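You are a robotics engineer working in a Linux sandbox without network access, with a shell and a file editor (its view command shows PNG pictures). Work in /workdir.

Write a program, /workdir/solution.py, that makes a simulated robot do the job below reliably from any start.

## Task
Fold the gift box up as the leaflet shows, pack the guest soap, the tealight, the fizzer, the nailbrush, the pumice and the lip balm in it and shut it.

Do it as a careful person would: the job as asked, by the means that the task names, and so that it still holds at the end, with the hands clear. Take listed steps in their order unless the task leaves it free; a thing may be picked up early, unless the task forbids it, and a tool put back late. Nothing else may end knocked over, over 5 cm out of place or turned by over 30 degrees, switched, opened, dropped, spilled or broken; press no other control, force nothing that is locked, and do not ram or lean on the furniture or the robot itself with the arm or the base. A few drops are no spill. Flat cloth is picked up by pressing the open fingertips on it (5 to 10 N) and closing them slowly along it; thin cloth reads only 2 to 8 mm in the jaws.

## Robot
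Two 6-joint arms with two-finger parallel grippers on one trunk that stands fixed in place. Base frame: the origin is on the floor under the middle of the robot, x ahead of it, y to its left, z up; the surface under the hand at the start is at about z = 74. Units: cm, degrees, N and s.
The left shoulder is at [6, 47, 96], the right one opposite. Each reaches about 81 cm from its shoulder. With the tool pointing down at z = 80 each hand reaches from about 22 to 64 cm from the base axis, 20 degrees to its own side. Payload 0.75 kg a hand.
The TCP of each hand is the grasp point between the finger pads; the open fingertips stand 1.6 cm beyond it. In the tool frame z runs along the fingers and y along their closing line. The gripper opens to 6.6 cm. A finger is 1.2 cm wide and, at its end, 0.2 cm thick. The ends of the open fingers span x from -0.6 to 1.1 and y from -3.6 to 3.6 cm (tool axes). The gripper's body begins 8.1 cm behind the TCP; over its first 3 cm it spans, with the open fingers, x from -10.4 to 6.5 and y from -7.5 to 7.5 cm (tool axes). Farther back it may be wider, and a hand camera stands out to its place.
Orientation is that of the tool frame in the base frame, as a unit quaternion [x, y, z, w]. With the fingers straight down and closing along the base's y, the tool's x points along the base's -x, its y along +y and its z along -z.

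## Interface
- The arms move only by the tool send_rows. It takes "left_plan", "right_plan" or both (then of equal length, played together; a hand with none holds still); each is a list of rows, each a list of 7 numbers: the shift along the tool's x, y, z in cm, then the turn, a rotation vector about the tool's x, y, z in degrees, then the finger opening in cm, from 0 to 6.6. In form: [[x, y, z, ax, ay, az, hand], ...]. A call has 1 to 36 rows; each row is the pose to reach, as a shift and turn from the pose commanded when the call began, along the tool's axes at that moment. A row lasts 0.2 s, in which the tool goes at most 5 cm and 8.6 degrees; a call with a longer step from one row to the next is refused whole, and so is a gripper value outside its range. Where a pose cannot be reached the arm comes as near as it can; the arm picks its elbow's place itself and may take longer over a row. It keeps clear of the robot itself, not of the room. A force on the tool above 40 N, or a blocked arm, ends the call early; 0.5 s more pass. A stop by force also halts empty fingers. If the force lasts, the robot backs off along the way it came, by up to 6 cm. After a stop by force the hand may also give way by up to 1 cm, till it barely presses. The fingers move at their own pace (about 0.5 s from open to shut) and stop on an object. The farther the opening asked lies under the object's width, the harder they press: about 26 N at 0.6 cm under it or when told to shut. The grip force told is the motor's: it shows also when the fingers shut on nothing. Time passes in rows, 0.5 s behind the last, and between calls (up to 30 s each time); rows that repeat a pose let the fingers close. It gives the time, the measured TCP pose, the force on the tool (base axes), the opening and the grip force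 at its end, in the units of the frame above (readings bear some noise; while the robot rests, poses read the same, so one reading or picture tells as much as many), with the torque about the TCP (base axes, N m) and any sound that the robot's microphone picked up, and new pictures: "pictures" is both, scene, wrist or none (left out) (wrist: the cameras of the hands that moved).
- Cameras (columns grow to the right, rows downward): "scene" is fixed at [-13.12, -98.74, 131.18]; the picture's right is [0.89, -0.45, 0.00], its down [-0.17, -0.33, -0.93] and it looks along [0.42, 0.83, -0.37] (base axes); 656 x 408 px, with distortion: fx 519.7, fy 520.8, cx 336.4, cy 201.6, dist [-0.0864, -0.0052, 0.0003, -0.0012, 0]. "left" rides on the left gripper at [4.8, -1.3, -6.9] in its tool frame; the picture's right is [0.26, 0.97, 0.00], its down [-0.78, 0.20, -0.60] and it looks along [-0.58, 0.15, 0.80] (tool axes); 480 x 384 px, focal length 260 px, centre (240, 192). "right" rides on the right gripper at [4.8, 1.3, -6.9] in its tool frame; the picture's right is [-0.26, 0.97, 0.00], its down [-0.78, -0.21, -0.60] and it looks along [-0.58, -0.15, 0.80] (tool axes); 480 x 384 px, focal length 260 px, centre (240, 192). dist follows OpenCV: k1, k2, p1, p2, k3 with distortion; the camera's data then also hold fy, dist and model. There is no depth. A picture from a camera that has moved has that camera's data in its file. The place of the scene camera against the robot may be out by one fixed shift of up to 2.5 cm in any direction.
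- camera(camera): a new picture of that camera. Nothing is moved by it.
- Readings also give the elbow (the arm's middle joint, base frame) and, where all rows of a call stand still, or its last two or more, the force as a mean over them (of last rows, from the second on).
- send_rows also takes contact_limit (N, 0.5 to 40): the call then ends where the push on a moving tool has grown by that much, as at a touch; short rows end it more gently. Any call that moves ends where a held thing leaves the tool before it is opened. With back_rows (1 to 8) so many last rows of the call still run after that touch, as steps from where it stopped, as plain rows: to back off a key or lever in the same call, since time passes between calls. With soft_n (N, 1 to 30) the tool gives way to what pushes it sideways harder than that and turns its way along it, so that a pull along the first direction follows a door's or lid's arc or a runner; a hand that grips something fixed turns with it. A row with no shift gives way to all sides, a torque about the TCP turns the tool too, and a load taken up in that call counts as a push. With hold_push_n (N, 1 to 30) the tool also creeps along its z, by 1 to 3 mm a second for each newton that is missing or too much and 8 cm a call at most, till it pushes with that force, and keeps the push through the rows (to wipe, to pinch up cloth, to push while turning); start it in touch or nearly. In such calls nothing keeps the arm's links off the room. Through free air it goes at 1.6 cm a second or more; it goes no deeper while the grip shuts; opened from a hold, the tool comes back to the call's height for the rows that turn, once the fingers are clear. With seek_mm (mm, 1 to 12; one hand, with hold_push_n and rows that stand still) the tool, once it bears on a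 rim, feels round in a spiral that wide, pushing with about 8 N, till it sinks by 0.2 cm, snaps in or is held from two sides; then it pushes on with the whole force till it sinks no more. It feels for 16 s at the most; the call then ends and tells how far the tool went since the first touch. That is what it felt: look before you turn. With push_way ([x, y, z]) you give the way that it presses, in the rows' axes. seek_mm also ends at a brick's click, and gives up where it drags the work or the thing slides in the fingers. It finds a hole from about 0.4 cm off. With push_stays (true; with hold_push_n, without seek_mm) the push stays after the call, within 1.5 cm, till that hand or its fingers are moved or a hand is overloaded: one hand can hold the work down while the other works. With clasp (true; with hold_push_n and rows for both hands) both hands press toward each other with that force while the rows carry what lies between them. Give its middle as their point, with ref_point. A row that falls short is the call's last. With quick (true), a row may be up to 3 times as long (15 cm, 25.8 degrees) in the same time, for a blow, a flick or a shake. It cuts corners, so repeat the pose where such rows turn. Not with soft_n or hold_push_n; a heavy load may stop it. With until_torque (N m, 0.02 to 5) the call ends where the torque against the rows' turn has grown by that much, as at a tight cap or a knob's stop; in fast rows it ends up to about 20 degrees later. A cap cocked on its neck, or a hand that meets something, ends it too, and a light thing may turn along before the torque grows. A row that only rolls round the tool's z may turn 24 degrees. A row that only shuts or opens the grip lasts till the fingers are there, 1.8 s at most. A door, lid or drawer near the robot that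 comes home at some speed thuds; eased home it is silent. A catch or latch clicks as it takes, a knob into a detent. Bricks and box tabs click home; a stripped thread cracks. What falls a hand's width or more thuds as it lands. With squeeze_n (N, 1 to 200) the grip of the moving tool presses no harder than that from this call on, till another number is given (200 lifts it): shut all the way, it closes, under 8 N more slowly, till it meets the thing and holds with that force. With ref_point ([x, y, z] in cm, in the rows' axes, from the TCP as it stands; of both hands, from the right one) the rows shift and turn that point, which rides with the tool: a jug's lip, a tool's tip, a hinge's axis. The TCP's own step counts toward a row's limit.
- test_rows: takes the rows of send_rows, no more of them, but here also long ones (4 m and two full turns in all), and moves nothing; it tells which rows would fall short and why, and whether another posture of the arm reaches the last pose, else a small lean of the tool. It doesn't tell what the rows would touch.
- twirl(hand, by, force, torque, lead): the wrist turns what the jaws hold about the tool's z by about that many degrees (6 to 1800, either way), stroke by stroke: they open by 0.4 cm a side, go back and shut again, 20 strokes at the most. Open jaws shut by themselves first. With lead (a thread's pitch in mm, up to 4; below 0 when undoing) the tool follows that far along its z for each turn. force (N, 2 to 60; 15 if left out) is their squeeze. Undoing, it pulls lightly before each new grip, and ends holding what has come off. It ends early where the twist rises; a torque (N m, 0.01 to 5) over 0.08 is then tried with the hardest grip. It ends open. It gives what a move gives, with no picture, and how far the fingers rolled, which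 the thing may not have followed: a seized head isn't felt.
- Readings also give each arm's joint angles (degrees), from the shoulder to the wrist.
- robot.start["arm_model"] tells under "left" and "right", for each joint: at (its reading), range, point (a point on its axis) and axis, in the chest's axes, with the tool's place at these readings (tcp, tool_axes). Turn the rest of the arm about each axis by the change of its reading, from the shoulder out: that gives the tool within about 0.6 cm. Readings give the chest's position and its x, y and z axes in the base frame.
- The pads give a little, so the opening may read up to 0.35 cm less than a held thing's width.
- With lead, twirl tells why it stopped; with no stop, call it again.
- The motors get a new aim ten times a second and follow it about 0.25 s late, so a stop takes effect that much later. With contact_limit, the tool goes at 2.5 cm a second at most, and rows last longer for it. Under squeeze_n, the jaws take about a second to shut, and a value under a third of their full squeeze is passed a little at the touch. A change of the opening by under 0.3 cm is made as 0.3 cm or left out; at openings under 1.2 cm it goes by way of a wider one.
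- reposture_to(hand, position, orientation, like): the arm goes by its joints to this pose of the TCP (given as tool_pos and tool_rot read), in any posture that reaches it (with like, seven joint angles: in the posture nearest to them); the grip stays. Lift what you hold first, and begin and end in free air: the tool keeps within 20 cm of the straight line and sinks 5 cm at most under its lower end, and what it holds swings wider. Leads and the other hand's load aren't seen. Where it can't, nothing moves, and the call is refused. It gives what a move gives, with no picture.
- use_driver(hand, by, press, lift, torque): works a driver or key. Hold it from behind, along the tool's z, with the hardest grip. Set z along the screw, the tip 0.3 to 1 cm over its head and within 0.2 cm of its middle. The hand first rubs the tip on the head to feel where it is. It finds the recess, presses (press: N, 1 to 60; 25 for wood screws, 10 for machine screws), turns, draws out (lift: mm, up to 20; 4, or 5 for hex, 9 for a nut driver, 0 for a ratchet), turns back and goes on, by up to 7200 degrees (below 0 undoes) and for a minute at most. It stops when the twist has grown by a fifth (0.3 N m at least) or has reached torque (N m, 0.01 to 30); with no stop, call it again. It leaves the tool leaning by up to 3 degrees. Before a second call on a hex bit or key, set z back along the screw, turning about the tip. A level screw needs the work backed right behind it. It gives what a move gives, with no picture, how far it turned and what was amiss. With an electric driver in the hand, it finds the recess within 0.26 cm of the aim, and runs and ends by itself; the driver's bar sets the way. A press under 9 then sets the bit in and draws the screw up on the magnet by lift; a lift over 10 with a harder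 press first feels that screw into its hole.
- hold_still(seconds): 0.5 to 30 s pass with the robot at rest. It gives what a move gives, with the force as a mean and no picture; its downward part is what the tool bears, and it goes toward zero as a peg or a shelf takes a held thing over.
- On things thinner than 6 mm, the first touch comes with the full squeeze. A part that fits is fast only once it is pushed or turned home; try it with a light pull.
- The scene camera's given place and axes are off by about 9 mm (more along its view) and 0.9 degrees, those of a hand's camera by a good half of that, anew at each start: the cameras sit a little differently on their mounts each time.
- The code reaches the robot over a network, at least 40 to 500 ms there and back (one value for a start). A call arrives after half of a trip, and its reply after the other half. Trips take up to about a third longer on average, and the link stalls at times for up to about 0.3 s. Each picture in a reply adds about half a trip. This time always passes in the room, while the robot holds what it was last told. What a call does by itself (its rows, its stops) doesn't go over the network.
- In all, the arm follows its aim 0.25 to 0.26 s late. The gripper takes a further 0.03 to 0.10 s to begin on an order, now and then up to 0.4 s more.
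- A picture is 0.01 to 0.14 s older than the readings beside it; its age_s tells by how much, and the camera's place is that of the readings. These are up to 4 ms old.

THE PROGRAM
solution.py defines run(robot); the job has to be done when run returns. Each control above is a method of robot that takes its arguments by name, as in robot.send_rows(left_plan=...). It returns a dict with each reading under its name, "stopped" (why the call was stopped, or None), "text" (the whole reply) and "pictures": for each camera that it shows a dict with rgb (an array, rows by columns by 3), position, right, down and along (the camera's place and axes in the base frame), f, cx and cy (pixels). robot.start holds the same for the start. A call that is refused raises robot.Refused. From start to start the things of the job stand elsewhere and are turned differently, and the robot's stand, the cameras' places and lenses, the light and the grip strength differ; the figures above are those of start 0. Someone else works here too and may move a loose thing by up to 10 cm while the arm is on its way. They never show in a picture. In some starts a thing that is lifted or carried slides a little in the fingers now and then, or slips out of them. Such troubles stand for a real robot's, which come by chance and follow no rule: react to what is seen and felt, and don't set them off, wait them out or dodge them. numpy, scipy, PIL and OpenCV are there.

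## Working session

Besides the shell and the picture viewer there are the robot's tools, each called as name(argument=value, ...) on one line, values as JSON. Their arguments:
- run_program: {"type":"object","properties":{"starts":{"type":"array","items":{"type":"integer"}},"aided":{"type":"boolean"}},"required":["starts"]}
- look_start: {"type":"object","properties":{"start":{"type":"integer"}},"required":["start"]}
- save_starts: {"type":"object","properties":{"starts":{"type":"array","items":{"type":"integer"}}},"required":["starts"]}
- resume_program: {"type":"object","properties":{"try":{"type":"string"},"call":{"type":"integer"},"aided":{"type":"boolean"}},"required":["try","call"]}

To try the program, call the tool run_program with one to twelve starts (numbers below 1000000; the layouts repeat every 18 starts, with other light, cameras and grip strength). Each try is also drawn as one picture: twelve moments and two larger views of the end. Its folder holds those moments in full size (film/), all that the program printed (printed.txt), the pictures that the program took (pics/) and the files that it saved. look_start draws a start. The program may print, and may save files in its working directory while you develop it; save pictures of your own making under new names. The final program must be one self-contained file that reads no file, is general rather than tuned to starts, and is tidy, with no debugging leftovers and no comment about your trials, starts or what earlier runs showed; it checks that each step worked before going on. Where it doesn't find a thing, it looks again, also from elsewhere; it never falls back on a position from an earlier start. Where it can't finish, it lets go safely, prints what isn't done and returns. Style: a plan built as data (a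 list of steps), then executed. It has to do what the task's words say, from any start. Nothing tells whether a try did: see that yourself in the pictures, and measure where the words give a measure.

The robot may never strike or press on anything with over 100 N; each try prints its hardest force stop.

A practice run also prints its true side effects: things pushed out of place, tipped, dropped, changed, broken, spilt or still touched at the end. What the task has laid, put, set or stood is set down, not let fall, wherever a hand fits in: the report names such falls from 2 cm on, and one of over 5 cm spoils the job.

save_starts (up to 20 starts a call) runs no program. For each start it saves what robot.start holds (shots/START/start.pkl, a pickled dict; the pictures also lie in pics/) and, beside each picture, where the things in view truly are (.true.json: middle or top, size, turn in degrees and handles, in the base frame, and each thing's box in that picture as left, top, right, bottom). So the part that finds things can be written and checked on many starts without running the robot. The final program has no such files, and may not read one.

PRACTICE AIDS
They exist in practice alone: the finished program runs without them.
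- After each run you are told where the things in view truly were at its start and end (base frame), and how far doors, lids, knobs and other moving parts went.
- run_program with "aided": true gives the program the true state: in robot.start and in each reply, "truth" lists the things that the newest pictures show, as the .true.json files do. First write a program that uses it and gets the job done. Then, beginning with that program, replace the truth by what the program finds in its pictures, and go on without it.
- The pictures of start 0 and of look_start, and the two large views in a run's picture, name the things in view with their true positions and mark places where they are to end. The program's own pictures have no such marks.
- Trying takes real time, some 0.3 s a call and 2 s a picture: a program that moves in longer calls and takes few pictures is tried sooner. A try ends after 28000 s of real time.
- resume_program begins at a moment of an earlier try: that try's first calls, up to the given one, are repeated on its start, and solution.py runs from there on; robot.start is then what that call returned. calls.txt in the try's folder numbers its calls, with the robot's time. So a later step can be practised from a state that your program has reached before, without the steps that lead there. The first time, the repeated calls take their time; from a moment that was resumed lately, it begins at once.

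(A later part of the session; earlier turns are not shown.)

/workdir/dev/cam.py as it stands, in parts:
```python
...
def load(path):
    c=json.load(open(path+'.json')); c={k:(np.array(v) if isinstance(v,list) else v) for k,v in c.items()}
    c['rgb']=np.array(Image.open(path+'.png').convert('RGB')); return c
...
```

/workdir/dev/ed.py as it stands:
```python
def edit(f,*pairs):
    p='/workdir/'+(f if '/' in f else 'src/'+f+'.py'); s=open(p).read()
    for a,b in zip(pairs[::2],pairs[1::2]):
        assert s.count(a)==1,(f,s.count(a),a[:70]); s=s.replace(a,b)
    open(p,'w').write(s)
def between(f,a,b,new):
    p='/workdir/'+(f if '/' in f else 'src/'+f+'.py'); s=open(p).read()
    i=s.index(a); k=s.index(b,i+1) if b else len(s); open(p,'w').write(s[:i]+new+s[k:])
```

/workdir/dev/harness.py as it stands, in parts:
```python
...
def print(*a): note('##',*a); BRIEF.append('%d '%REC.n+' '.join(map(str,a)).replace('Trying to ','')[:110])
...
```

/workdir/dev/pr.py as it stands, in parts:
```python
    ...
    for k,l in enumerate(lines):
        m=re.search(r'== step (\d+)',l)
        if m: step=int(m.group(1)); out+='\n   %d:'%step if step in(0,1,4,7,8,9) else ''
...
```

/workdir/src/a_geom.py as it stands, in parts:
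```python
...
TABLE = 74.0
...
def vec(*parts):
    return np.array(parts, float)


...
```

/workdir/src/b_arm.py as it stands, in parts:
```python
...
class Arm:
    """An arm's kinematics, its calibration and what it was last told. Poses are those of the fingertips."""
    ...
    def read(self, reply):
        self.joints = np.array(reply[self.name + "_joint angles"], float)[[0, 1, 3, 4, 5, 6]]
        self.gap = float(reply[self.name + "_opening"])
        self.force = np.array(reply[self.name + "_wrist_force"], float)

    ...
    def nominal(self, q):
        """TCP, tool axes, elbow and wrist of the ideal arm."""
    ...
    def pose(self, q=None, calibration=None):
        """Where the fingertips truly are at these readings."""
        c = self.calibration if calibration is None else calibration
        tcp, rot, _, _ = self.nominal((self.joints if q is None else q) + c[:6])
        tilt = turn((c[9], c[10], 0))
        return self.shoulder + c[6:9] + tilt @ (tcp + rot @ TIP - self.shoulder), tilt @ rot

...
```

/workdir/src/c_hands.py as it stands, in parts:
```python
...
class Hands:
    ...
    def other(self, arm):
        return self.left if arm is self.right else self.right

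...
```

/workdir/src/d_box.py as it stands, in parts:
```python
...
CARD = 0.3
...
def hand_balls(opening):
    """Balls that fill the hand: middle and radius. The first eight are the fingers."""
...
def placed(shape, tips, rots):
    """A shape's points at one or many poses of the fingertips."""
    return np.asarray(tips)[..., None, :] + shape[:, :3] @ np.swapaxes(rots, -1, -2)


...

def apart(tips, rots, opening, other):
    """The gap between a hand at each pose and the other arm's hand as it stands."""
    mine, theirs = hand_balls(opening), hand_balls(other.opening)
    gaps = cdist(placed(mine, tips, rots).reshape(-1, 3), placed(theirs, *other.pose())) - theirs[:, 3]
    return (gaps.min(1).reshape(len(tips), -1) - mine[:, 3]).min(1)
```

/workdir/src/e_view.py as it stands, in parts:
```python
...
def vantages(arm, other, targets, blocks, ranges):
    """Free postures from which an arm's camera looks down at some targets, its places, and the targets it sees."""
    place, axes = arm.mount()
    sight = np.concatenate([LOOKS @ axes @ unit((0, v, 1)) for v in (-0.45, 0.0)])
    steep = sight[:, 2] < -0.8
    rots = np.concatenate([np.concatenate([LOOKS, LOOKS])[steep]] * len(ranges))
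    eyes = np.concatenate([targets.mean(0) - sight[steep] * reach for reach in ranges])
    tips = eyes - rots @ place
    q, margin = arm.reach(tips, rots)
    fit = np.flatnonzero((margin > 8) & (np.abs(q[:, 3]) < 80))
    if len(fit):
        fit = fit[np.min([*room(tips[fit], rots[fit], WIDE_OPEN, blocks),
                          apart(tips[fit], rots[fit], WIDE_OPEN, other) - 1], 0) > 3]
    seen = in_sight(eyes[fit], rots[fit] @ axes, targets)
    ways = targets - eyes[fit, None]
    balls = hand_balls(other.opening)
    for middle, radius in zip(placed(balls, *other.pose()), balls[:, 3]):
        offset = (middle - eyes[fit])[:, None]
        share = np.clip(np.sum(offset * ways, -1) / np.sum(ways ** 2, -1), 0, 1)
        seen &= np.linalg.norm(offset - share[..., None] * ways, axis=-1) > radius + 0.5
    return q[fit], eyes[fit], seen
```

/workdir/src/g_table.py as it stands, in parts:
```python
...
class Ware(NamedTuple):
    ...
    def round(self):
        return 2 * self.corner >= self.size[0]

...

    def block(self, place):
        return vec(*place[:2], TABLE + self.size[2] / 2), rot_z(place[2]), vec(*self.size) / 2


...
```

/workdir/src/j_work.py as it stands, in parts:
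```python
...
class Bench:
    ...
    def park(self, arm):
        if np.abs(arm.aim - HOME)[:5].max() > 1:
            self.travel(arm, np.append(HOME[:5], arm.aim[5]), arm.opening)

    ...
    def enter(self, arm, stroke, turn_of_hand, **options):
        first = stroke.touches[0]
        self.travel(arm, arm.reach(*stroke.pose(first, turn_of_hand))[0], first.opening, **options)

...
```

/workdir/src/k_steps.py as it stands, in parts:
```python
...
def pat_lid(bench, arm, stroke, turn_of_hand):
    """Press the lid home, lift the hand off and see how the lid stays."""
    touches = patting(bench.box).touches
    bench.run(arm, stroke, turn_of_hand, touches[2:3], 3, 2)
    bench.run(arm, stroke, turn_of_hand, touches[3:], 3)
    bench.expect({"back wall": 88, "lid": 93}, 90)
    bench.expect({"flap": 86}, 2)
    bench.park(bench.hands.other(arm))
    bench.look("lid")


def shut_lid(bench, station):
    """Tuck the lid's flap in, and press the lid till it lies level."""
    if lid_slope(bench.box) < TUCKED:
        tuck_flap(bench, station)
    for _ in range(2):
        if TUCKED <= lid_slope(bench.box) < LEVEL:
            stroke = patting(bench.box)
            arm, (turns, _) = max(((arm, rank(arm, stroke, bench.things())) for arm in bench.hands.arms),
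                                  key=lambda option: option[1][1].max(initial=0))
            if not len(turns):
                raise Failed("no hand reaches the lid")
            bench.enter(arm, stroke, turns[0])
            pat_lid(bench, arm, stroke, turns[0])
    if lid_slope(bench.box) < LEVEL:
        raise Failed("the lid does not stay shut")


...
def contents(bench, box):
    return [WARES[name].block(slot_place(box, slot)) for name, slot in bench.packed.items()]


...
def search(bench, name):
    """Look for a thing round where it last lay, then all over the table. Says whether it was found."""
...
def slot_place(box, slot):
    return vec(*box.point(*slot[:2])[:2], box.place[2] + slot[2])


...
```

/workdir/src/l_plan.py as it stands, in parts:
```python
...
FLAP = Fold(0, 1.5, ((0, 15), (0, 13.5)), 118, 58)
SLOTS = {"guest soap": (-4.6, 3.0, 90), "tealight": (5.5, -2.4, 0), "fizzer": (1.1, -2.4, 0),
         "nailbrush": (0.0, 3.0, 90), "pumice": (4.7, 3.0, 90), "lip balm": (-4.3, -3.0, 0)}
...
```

View /workdir/v/a.png

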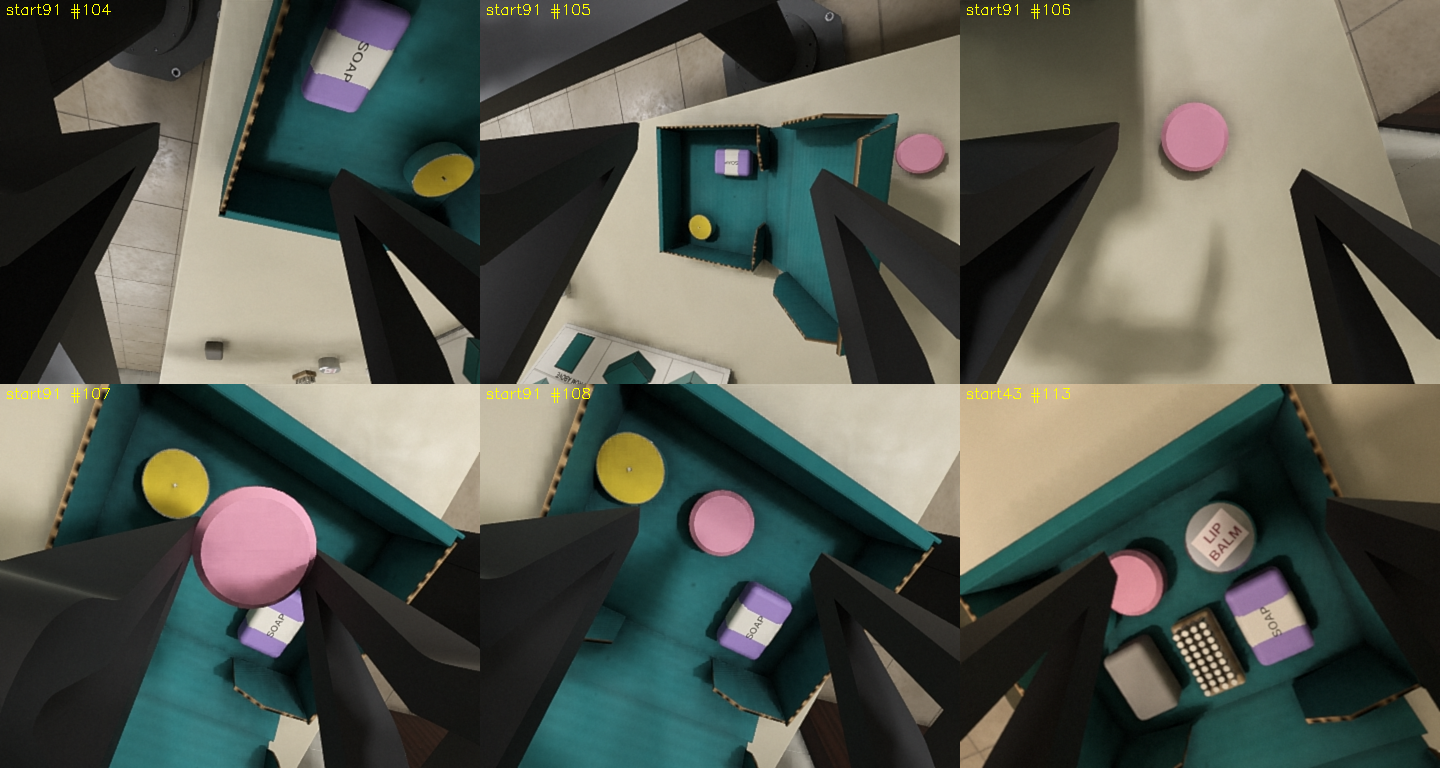

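```bash
cd /workdir && cat dev/dry.py | head -70; cat dev/env.py; grep -h "shift" runs/067_*/log.txt | wc -l; for f in runs/067_*/log.txt; do sed -n '/== step 11/,/== step 17/p' $f | grep -E "shift|== step" | awk '/step/{s=$5} /shift/{printf "%s ", s}'; echo -n "| "; done
```

```text
# dry run of the plan on an ideal robot with the true layouts; perception is replaced by expectation
import os
os.environ['OMP_NUM_THREADS']=os.environ['OPENBLAS_NUM_THREADS']='1'
exec(open('/workdir/dev/env.py').read())
import io,contextlib,traceback,time
from multiprocessing import Pool
LAY=pickle.load(open('/workdir/dev/layouts.pkl','rb')); TAB=pickle.load(open('/workdir/dev/tables.pkl','rb'))
class Fake:
    class Refused(Exception): pass
    def __init__(s): s.hands=None; s.rows=0; s.pics=0; s.start=s.reply(); s.item=0
    def reply(s,**k):
        r={'stopped':None,'text':'heard: click, click','time':s.rows*0.2,'pictures':{}}
        for i,n in enumerate(('left','right')):
            a=s.hands.arms[i] if s.hands else None
            r[n+'_joint angles']=np.insert(a.aim if a else vec(30,10,80,0,80,0),2,0); r[n+'_opening']=max(a.opening,s.item) if a else 6.6; r[n+'_wrist_force']=[0,0,0]
        return r
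    def send_rows(s,**k):
        s.rows+=len(k.get('left_plan') or k['right_plan'])+4
        return s.reply()
    def __getattr__(s,k): return s.reply
CW=carry_ware
def one(k):
    t0=time.time(); f=Fake(); hands=Hands(f); f.hands=hands; b=Bench(hands); T=LAY[k]; g=T['gift box']; out=[]
    b.box=Box((*g['centre'][:2],g['yaw'])); b.edge,lf=TAB[k]; ax=lf[1]@rot_y(30); b.leaflet=((lf[0]-10*lf[1][:,0])*(1,1,0)+74*UP+ax@(9,0,16),ax,vec(9.3,21.6,17))
    b.wares={n:vec(*T[n]['centre'][:2],0 if WARES[n].round else T[n]['yaw']) if n in T else vec(50,-42,10) for n in WARES}
    def view(arm): f.pics+=1
    hands.view=view
    def glance(arm,search=False):
        f.pics+=1; a=b.box.angles; new={}
        for n,d in b.doubts.items():
            if d>0 and a[n]>60: new[n]=70 if n=='flap' and a[n]<80 else max(a[n],96) if 'wing' in n else max(a[n],89)
            if d>0 and 0<a[n]<12 and n not in('lid',): new[n]=12 if n!='front wall' else 8
            if n=='flap' and d>50: new[n]=70
        if b.doubts['wall top']>50: new|=rolled(89,179)
        if b.doubts['back wall']>20: new['back wall']=a['back wall']
        b.box=b.box.bent(new); b.doubts={n:min(d,2.0) for n,d in b.doubts.items()}; return True
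    b.glance=glance
    b.miss=lambda *a:np.zeros(3)
    globals()['sight_ware']=lambda *a:True; globals()['covered']=lambda *a:1
    cw=CW
    def carry(bench,h):
        f.item=h.width
        if not h.boxed: out.append('fetch%s %.2f'%(h.skew,share_haul(bench,bench.box,h)[0]))
        return cw(bench,h)
    globals()['carry_ware']=carry
    sh=b.shift
    def shift(p): out.append('->(%.0f,%.0f,%.0f)'%(p[0],p[1],p[2]%360)); sh(p)
    b.shift=shift
    st=b.settle
    def settle(w,l): st(w,l); out.append('%.2f'%w(b.box))
    b.settle=settle
    buf=io.StringIO()
    try:
        with contextlib.redirect_stdout(buf):
            for s in make_plan(b.box):
                n=s.arguments[0]; out.append('|'+(''.join(w[0] for w in n.split()) if isinstance(n,str) else s.what.split()[0]))
                f.item=WARES[n].size[1] if s.action is pack else 0
                if n=='guest soap' and not os.environ.get('ALL'): out[:]=[]
                if not attempt(b,s,1):
                    out.append('FAIL '+buf.getvalue().strip().split(': ',1)[-1][-70:]); buf.truncate(0); buf.seek(0)
                    if s.action is not pack: break
    except Exception: out.append(traceback.format_exc()[-600:])
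    return '%d (%.0f,%.0f,%.0f) e%.0f %s  T%.0f P%d cpu%.0f'%(k,*g['centre'][:2],g['yaw']%360,b.edge,' '.join(out).replace(' |','|'),f.rows*0.2,f.pics,time.time()-t0)
if __name__=='__main__':
    with Pool(2) as p:
        for r in p.imap(one,[int(a) for a in sys.argv[1:]] or range(18)): print(r,flush=True)
import sys,glob,pickle
exec(''.join(open(f).read() for f in sorted(glob.glob('/workdir/src/*.py'))))
np.set_printoptions(suppress=True, linewidth=200, precision=2)
def ideal_arms():
    r={n+k:v for n in('left','right') for k,v in (('_joint angles',[30,10,0,80,0,80,0]),('_opening',6.6),('_wrist_force',[0,0,0]))}
    return Arm('left',r),Arm('right',r)
def load_views(run):
    D=pickle.load(open(f'/workdir/runs/{run}/views.pkl','rb')); out=[]
    for d in D['views']:
        a={x.name:x for x in ideal_arms()}[d['arm']]; a.joints=d['joints']; a.gap=d['gap']; a.calibration=d['cal'] if np.any(d['cal']) else D['cal'][d['arm']]
        v=View(dict(rgb=cv2.imdecode(np.frombuffer(d['png'],np.uint8),1),f=d['f'][0],fy=d['f'][1],cx=d['c'][0],cy=d['c'][1]),a); v.d=d; out.append(v)
    return out
def grid_png(ims,cols,path='/workdir/v/a.png',scale=1):
    from PIL import Image
    ims=list(ims)+[0*ims[0]]*(-len(ims)%cols)
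    im=Image.fromarray(np.vstack([np.hstack(ims[r:r+cols]) for r in range(0,len(ims),cols)]).astype(np.uint8))
    im.resize((int(im.width*scale),int(im.height*scale)),Image.LANCZOS).save(path)
79
11 | 14 15 | 14 | 11 12 15 | 14 16 | 12 13 | | | 11 | 11 | 14 | 14 15 | 
```

```bash
cd /workdir && time python dev/dry.py > /tmp/dryA.txt; cut -c1-200 /tmp/dryA.txt
```

```text
0 (42,11,179) e26 0.32|t 0.80|f 0.75|n 0.94|p fetch-15 0.75 0.62|lb 0.69|shut 0.77  T866 P82 cpu27
1 (50,-15,14) e25 0.54|t 0.64|f 0.72|n 0.94|p 0.42|lb 0.78|shut 0.66  T851 P81 cpu25
2 (44,-5,172) e25 0.62|t 0.93|f 0.82|n 0.75|p 0.52|lb 0.57|shut 0.56  T828 P79 cpu28
3 (43,5,164) e27 0.27|t 0.75|f 0.75|n 0.96|p 0.62|lb 0.77|shut 0.83  T863 P83 cpu20
4 (49,-5,186) e36 fetch-30 0.90 0.27|t fetch0 0.48 0.79|f 0.75|n 0.75|p 0.62|lb 0.57|shut 0.64  T925 P87 cpu27
5 (36,1,194) e22 0.27|t 0.75|f 0.75|n 0.94|p 0.62|lb 0.77|shut 0.83  T867 P83 cpu21
6 (44,-3,159) e22 0.27|t 0.75|f 0.75|n 0.79|p 0.62|lb 0.77|shut 0.83  T832 P79 cpu18
7 (43,-10,191) e23 0.62|t 0.80|f 0.77|n ->(37,-8,180) 0.96|p 0.62|lb ->(37,-5,180) 0.55|shut 0.97  T890 P85 cpu17
8 (38,6,166) e23 fetch-15 0.86 0.27|t 0.75|f 0.75|n 0.96|p 0.62|lb 0.77|shut 0.83  T879 P84 cpu24
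9 (44,-4,3) e23 fetch-30 0.77 0.62|t 0.68|f 0.85|n 0.81|p 0.31|lb 0.68|shut 0.83  T880 P82 cpu20
10 (34,-1,200) e25 0.62|t 0.93|f 0.77|n ->(37,-8,180) 0.96|p 0.62|lb 0.77|shut 0.93  T870 P83 cpu18
11 (41,-0,206) e25 0.27|t 0.75|f 0.75|n 0.96|p 0.62|lb 0.77|shut 0.83  T819 P79 cpu15
12 (44,1,27) e22 0.47|t 0.87|f 0.85|n 0.81|p 0.31|lb 0.68|shut 0.83  T827 P79 cpu14
13 (48,3,160) e30 0.27|t 0.75|f 0.75|n 0.75|p fetch0 0.47 0.62|lb 0.77|shut 0.83  T882 P82 cpu19
14 (46,9,164) e31 0.62|t 0.93|f 0.82|n ->(38,-5,180) 0.96|p fetch-30 0.27 0.62|lb 0.77|shut 0.91  T887 P84 cpu22
15 (40,0,155) e22 0.27|t 0.75|f 0.75|n 0.96|p 0.62|lb 0.77|shut 0.83  T823 P79 cpu15
16 (42,-7,215) e26 0.37|t 0.93|f 0.77|n ->(37,-8,180) 0.96|p 0.57|lb 0.77|shut 0.93  T838 P79 cpu23
17 (41,0,38) e23 0.56|t 0.64|f 0.72|n 0.94|p 0.42|lb 0.78|shut 0.66  T819 P77 cpu14
real	3m7.698s
user	5m34.522s
sys	0m27.697s
```

```bash
cd /workdir && python - <<'E'
exec(open('dev/ed.py').read())
between('d_box','def apart(',None,'''def arm_balls(arm):
    """Balls that fill an arm's hand and forearm as it stands."""
    shape = hand_balls(arm.opening)
    forearm = np.linspace(*arm.nominal(arm.joints)[2:], 9)
    return np.vstack([np.column_stack([placed(shape, *arm.pose()), shape[:, 3]]),
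                      np.column_stack([forearm, np.full(len(forearm), 3.2)])])


def apart(tips, rots, opening, other):
    """The gap between a hand at each pose and the other arm as it stands."""
    mine, theirs = hand_balls(opening), arm_balls(other)
    gaps = cdist(placed(mine, tips, rots).reshape(-1, 3), theirs[:, :3]) - theirs[:, 3]
    return (gaps.min(1).reshape(len(tips), -1) - mine[:, 3]).min(1)
''')
edit('e_view','''    balls = hand_balls(other.opening)
    for middle, radius in zip(placed(balls, *other.pose()), balls[:, 3]):
''','''    for *middle, radius in arm_balls(other):
''')
edit('g_table','''    def block(self, place):
        return vec(*place[:2], TABLE + self.size[2] / 2)''','''    def block(self, place, floor=TABLE):
        return vec(*place[:2], floor + self.size[2] / 2)''')
edit('k_steps','WARES[name].block(slot_place(box, slot)) for','WARES[name].block(slot_place(box, slot), TABLE + 2 * CARD) for',
'''            bench.enter(arm, stroke, turns[0])
            pat_lid''','''            bench.park(bench.hands.other(arm))
            bench.enter(arm, stroke, turns[0])
            pat_lid''')
edit('l_plan','"tealight": (5.5, -2.4, 0), "fizzer": (1.1, -2.4, 0)','"tealight": (0.9, -2.4, 0), "fizzer": (5.3, -2.4, 0)')
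E
tail -c 300 src/d_box.py; head -c 100 src/e_view.py; time python dev/dry.py > /tmp/dryB.txt; cut -c1-200 /tmp/dryB.txt
```

```text
 other):
    """The gap between a hand at each pose and the other arm as it stands."""
    mine, theirs = hand_balls(opening), arm_balls(other)
    gaps = cdist(placed(mine, tips, rots).reshape(-1, 3), theirs[:, :3]) - theirs[:, 3]
    return (gaps.min(1).reshape(len(tips), -1) - mine[:, 3]).min(1)


# ---------------------------------------------------------------- pictures

GRID_CORNER = vec(-100 (42,11,179) e26 0.32|t 0.97|f 0.70|n 0.64|p fetch-15 0.75 0.62|lb 0.41|shut 0.77  T865 P82 cpu25
1 (50,-15,14) e25 0.54|t 0.73|f ->(38,0,0) 0.59|n 0.63|p 0.31|lb 0.68|shut 0.84  T879 P83 cpu23
2 (44,-5,172) e25 0.62|t 0.97|f 0.71|n 0.61|p 0.52|lb ->(37,-8,180) 0.72|shut 0.93  T848 P81 cpu29
3 (43,5,164) e27 0.27|t 0.97|f 0.70|n 0.70|p 0.62|lb 0.59|shut 0.83  T864 P83 cpu20
4 (49,-5,186) e36 fetch-30 0.90 0.27|t fetch0 0.48 0.97|f 0.70|n 0.61|p 0.62|lb 0.37|shut 0.64  T924 P87 cpu27
5 (36,1,194) e22 0.27|t 0.97|f 0.70|n 0.64|p 0.62|lb 0.59|shut 0.83  T865 P83 cpu21
6 (44,-3,159) e22 0.27|t 0.97|f 0.70|n 0.68|p 0.62|lb 0.51|shut 0.83  T829 P79 cpu18
7 (43,-10,191) e23 0.62|t 0.95|f 0.71|n ->(37,-8,180) 0.70|p 0.62|lb ->(37,-5,180) 0.46|shut 0.97  T890 P85 cpu16
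8 (38,6,166) e23 fetch-15 0.86 0.27|t 0.97|f 0.70|n 0.70|p 0.62|lb 0.59|shut 0.83  T878 P84 cpu27
9 (44,-4,3) e23 fetch-30 0.77 0.62|t 0.27|f 0.67|n 0.61|p 0.31|lb 0.65|shut 0.83  T880 P82 cpu21
10 (34,-1,200) e25 0.62|t 0.97|f 0.71|n ->(37,-8,180) 0.70|p 0.62|lb 0.72|shut 0.93  T869 P83 cpu20
11 (41,-0,206) e25 0.27|t 0.97|f 0.70|n 0.70|p 0.62|lb 0.59|shut 0.83  T818 P79 cpu17
12 (44,1,27) e22 0.47|t 0.93|f 0.67|n 0.61|p 0.31|lb 0.65|shut 0.83  T827 P79 cpu17
13 (48,3,160) e30 0.27|t 0.97|f 0.70|n 0.61|p fetch0 0.47 0.62|lb 0.58|shut 0.83  T883 P82 cpu21
14 (46,9,164) e31 0.62|t 0.95|f 0.71|n ->(38,-5,180) 0.70|p fetch-30 0.27 0.62|lb 0.72|shut 0.91  T888 P84 cpu23
15 (40,0,155) e22 0.27|t 0.97|f 0.70|n 0.70|p 0.62|lb 0.59|shut 0.83  T821 P79 cpu16
16 (42,-7,215) e26 0.37|t 0.97|f 0.71|n ->(37,-8,180) 0.70|p 0.57|lb 0.72|shut 0.93  T840 P79 cpu24
17 (41,0,38) e23 0.56|t 0.73|f ->(37,8,0) 0.71|n ->(37,-8,0) 0.70|p 0.62|lb 0.68|shut 0.66  T851 P81 cpu16
real	3m14.143s
user	5m45.559s
sys	0m29.112s
```

```bash
cd /workdir && cat > dev/hf.py <<'E'
exec(open('/workdir/dev/env.py').read())
import pickle,glob,re
rows=[]
for f in sorted(glob.glob('runs/06[357]_*/log.pkl')):
    L={e['n']:e for e in pickle.load(open(f,'rb'))}; step=0
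    for l in open(f.replace('log.pkl','log.txt')):
        m=re.search(r'== step (\d+)',l)
        if m: step=int(m.group(1))
        m=re.match(r'(\d+) \d+ prepared (\w+)',l)
        if m:
            n=int(m.group(1)); s='left' if m.group(2)=='right' else 'right'
            if n-2 not in L or n+8 not in L: continue
            F=lambda k:np.linalg.norm(L[k]['reply'][s+'_wrist_force'])
            k=max(k for k in range(n-6,n) if k in L and s+'_plan' in L[k]['kw'])
            e=L[k]; a=Arm(s,e['reply']); a.calibration=e['arms'][s]['cal']
            rows.append((step,F(k-1),F(k),F(n),max(F(j) for j in range(n,n+8)),a.pose()[0][2]-74.3,e['reply'][s+'_wrist_force'][2]))
R=np.array(rows)
for st in sorted(set(R[:,0])):
    r=R[R[:,0]==st]; print(int(st),len(r),'press',np.percentile(r[:,1],[10,50,90,100]).round(),'then',np.percentile(r[:,2],[10,50,90,100]).round(),'max later',np.percentile(r[:,4],[10,50,90,100]).round(),'Fz',np.percentile(r[:,6],[10,50,90]).round(),'z',np.percentile(r[:,5],[10,50,90]).round(1))
E
python dev/hf.py
```

```text
0 36 press [27. 30. 34. 36.] then [22. 26. 28. 30.] max later [25. 27. 29. 32.] Fz [22. 24. 26.] z [0.4 0.5 0.7]
1 36 press [29. 34. 37. 38.] then [24. 28. 31. 33.] max later [25. 29. 31. 32.] Fz [23. 26. 29.] z [0.3 0.5 0.7]
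2 36 press [21. 25. 29. 34.] then [17. 20. 25. 27.] max later [17. 20. 23. 25.] Fz [16. 18. 21.] z [0.3 0.4 0.6]
3 36 press [22. 25. 29. 31.] then [18. 20. 24. 28.] max later [18. 20. 22. 25.] Fz [16. 19. 21.] z [0.2 0.4 0.6]
4 78 press [26. 30. 33. 37.] then [21. 25. 29. 32.] max later [23. 26. 28. 30.] Fz [21. 23. 26.] z [0.3 0.5 0.6]
5 35 press [24. 27. 29. 30.] then [19. 22. 25. 26.] max later [20. 22. 24. 26.] Fz [18. 19. 20.] z [0.3 0.4 0.5]
6 35 press [24. 25. 28. 33.] then [18. 21. 24. 25.] max later [19. 21. 23. 25.] Fz [17. 18. 20.] z [0.3 0.4 0.6]
7 35 press [31. 34. 38. 39.] then [28. 30. 33. 36.] max later [29. 31. 34. 37.] Fz [25. 27. 29.] z [0.4 0.6 0.7]
8 40 press [32. 34. 38. 39.] then [26. 29. 32. 35.] max later [28. 30. 33. 35.] Fz [25. 27. 28.] z [0.4 0.5 0.7]
9 40 press [27. 30. 34. 37.] then [22. 26. 31. 33.] max later [24. 27. 30. 35.] Fz [21. 24. 27.] z [0.3 0.5 0.7]
10 70 press [26. 29. 32. 35.] then [19. 23. 27. 32.] max later [20. 24. 27. 32.] Fz [18. 22. 24.] z [0.3 0.5 5.1]
17 29 press [24. 26. 29. 31.] then [18. 20. 23. 25.] max later [19. 21. 23. 28.] Fz [17. 19. 21.] z [4.9 5.1 5.3]
```

```bash
cd /workdir && python dev/pr.py $(ls runs | grep 067_) | sed 's/\[[0-9]* e[^=]*= /[/g' | cut -c1-260
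```

```text
start86   0: [6/7]  1: [14/10]  4: [3/3]  7: [9/4]  8: [5/4] [20/20]  9: [4/4] [16/17]
start87   0: [10/10]  1: [15/9]  4: [4/4]  7: [10/4] [17/15]  8: [0/6] [0/5] [-0/2] [-0/3] [-0/1] [0/-0] [16/14]  9: [1/-0] [9/7] [24/23]
start88   0: [0/-5] [0/-5] [3/5] [11/13]  1: [1/1] [24/21]  4: [0/-2] [9/8]  7: [1/-3] [13/12]  8: [3/2] [19/17]  9: [10/12]
start89   0: [0/-0] [0/-0] [11/13]  1: [14/9]  4: [3/4]  7: [2/-2] [13/11]  8: [12/13]  9: [8/7] [25/25]
start90   0: [12/12]  1: [10/10]  4: [3/4]  7: [9/5]  8: [14/10]  9: [0/-3] [0/-5] [1/-4] [0/-4] [0/-4] [0/1] [0/2] [0/2] [13/14]
start91   0: [4/4] [44/3]  1: [0/-1] [13/13]  4: [1/-2] [8/10]  7: [0/-2] [0/-2] [12/9]  8: [0/5] [1/-1] [20/19]  9: [0/-0] [0/-1] [0/0] [12/13]
start92   0: [7/6] [25/27]  1: [13/14]  4: [1/0] [8/10]  7: [10/6]  8: [13/11]  9: [10/10]
start93   0: [16/12]  1: [13/11]  4: [5/4]  7: [13/11]  8: [13/11]  9: [7/5] [26/25]
start94   0: [4/4] [12/15]  1: [8/4] [37/6]  4: [1/3] [8/7]  7: [0/-2] [4/1] [32/-1] [32/32]  8: [2/-0] [18/19]  9: [6/6] [19/18]
start95   0: [10/8]  1: [12/14]  4: [4/3]  7: [7/3] [17/16]  8: [16/14]  9: [11/10]
start96   0: [7/5] [22/22]  1: [0/-2] [12/9]  4: [1/-2] [8/8]  7: [1/-1] [12/12]  8: [13/12]  9: [13/15]
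start97   0: [32/15]  1: [17/16]  4: [0/1] [1/1] [6/6]  7: [0/-3] [6/3] [32/24]  8: [4/1] [21/20]  9: [8/9]
{0: '16/21', 1: '13/16', 4: '12/19', 7: '17/24', 8: '14/24', 9: '17/29'}
```

```bash
cd /workdir && ls && wc -l src/*.py && diff <(cat src/*.py) final_064.py | head -200
```

```text
__pycache__
dev
exp
final_064.py
pics
runs
shots
solution.py
src
src_055
src_056
src_061
src_062
src_063
src_064
src_066
src_old
start0
v
   104 src/a_geom.py
   135 src/b_arm.py
   125 src/c_hands.py
   173 src/d_box.py
   152 src/e_view.py
   163 src/f_track.py
   159 src/g_survey.py
   179 src/g_table.py
   105 src/h_stroke.py
   279 src/i_folds.py
   365 src/j_work.py
   574 src/k_steps.py
    68 src/l_plan.py
  2581 total
525,532d524
< def arm_balls(arm):
<     """Balls that fill an arm's hand and forearm as it stands."""
<     shape = hand_balls(arm.opening)
<     forearm = np.linspace(*arm.nominal(arm.joints)[2:], 9)
<     return np.vstack([np.column_stack([placed(shape, *arm.pose()), shape[:, 3]]),
<                       np.column_stack([forearm, np.full(len(forearm), 3.2)])])
< 
< 
534,536c526,528
<     """The gap between a hand at each pose and the other arm as it stands."""
<     mine, theirs = hand_balls(opening), arm_balls(other)
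<     gaps = cdist(placed(mine, tips, rots).reshape(-1, 3), theirs[:, :3]) - theirs[:, 3]
---
>     """The gap between a hand at each pose and the other arm's hand as it stands."""
>     mine, theirs = hand_balls(opening), hand_balls(other.opening)
>     gaps = cdist(placed(mine, tips, rots).reshape(-1, 3), placed(theirs, *other.pose())) - theirs[:, 3]
685c677,678
<     for *middle, radius in arm_balls(other):
---
>     balls = hand_balls(other.opening)
>     for middle, radius in zip(placed(balls, *other.pose()), balls[:, 3]):
1039,1040c1032,1033
<     def block(self, place, floor=TABLE):
<         return vec(*place[:2], floor + self.size[2] / 2), rot_z(place[2]), vec(*self.size) / 2
---
>     def block(self, place):
>         return vec(*place[:2], TABLE + self.size[2] / 2), rot_z(place[2]), vec(*self.size) / 2
2294d2286
<             bench.park(bench.hands.other(arm))
2311c2303
<     return [WARES[name].block(slot_place(box, slot), TABLE + 2 * CARD) for name, slot in bench.packed.items()]
---
>     return [WARES[name].block(slot_place(box, slot)) for name, slot in bench.packed.items()]
2399,2411d2390
< def grip(bench, haul, arm, stroke, turn_of_hand):
<     """Shut the fingers gently; where they stop short because their tips drag on the floor, raise them a little."""
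<     down = stroke.touches[-1]
<     for rise in (0, 0.4, 0.8):
<         bench.run(arm, stroke, turn_of_hand, [down._replace(point=down.point + rise * UP, opening=0.01)],
<                   rest=7, squeeze_n=GRIP)
<         if haul.held_by(arm):
<             return
<         if arm.gap < haul.width:
<             break
<     raise Failed("the %s is not in the fingers" % haul.name)
< 
< 
2433c2412,2414
<     grip(bench, haul, arm, stroke, take)
---
>     bench.run(arm, stroke, take, [down._replace(opening=0.01)], rest=7, squeeze_n=GRIP)
>     if not haul.held_by(arm):
>         raise Failed("the %s is not in the fingers" % name)
2528c2509
< SLOTS = {"guest soap": (-4.6, 3.0, 90), "tealight": (0.9, -2.4, 0), "fizzer": (5.3, -2.4, 0),
---
> SLOTS = {"guest soap": (-4.6, 3.0, 90), "tealight": (5.5, -2.4, 0), "fizzer": (1.1, -2.4, 0),
```

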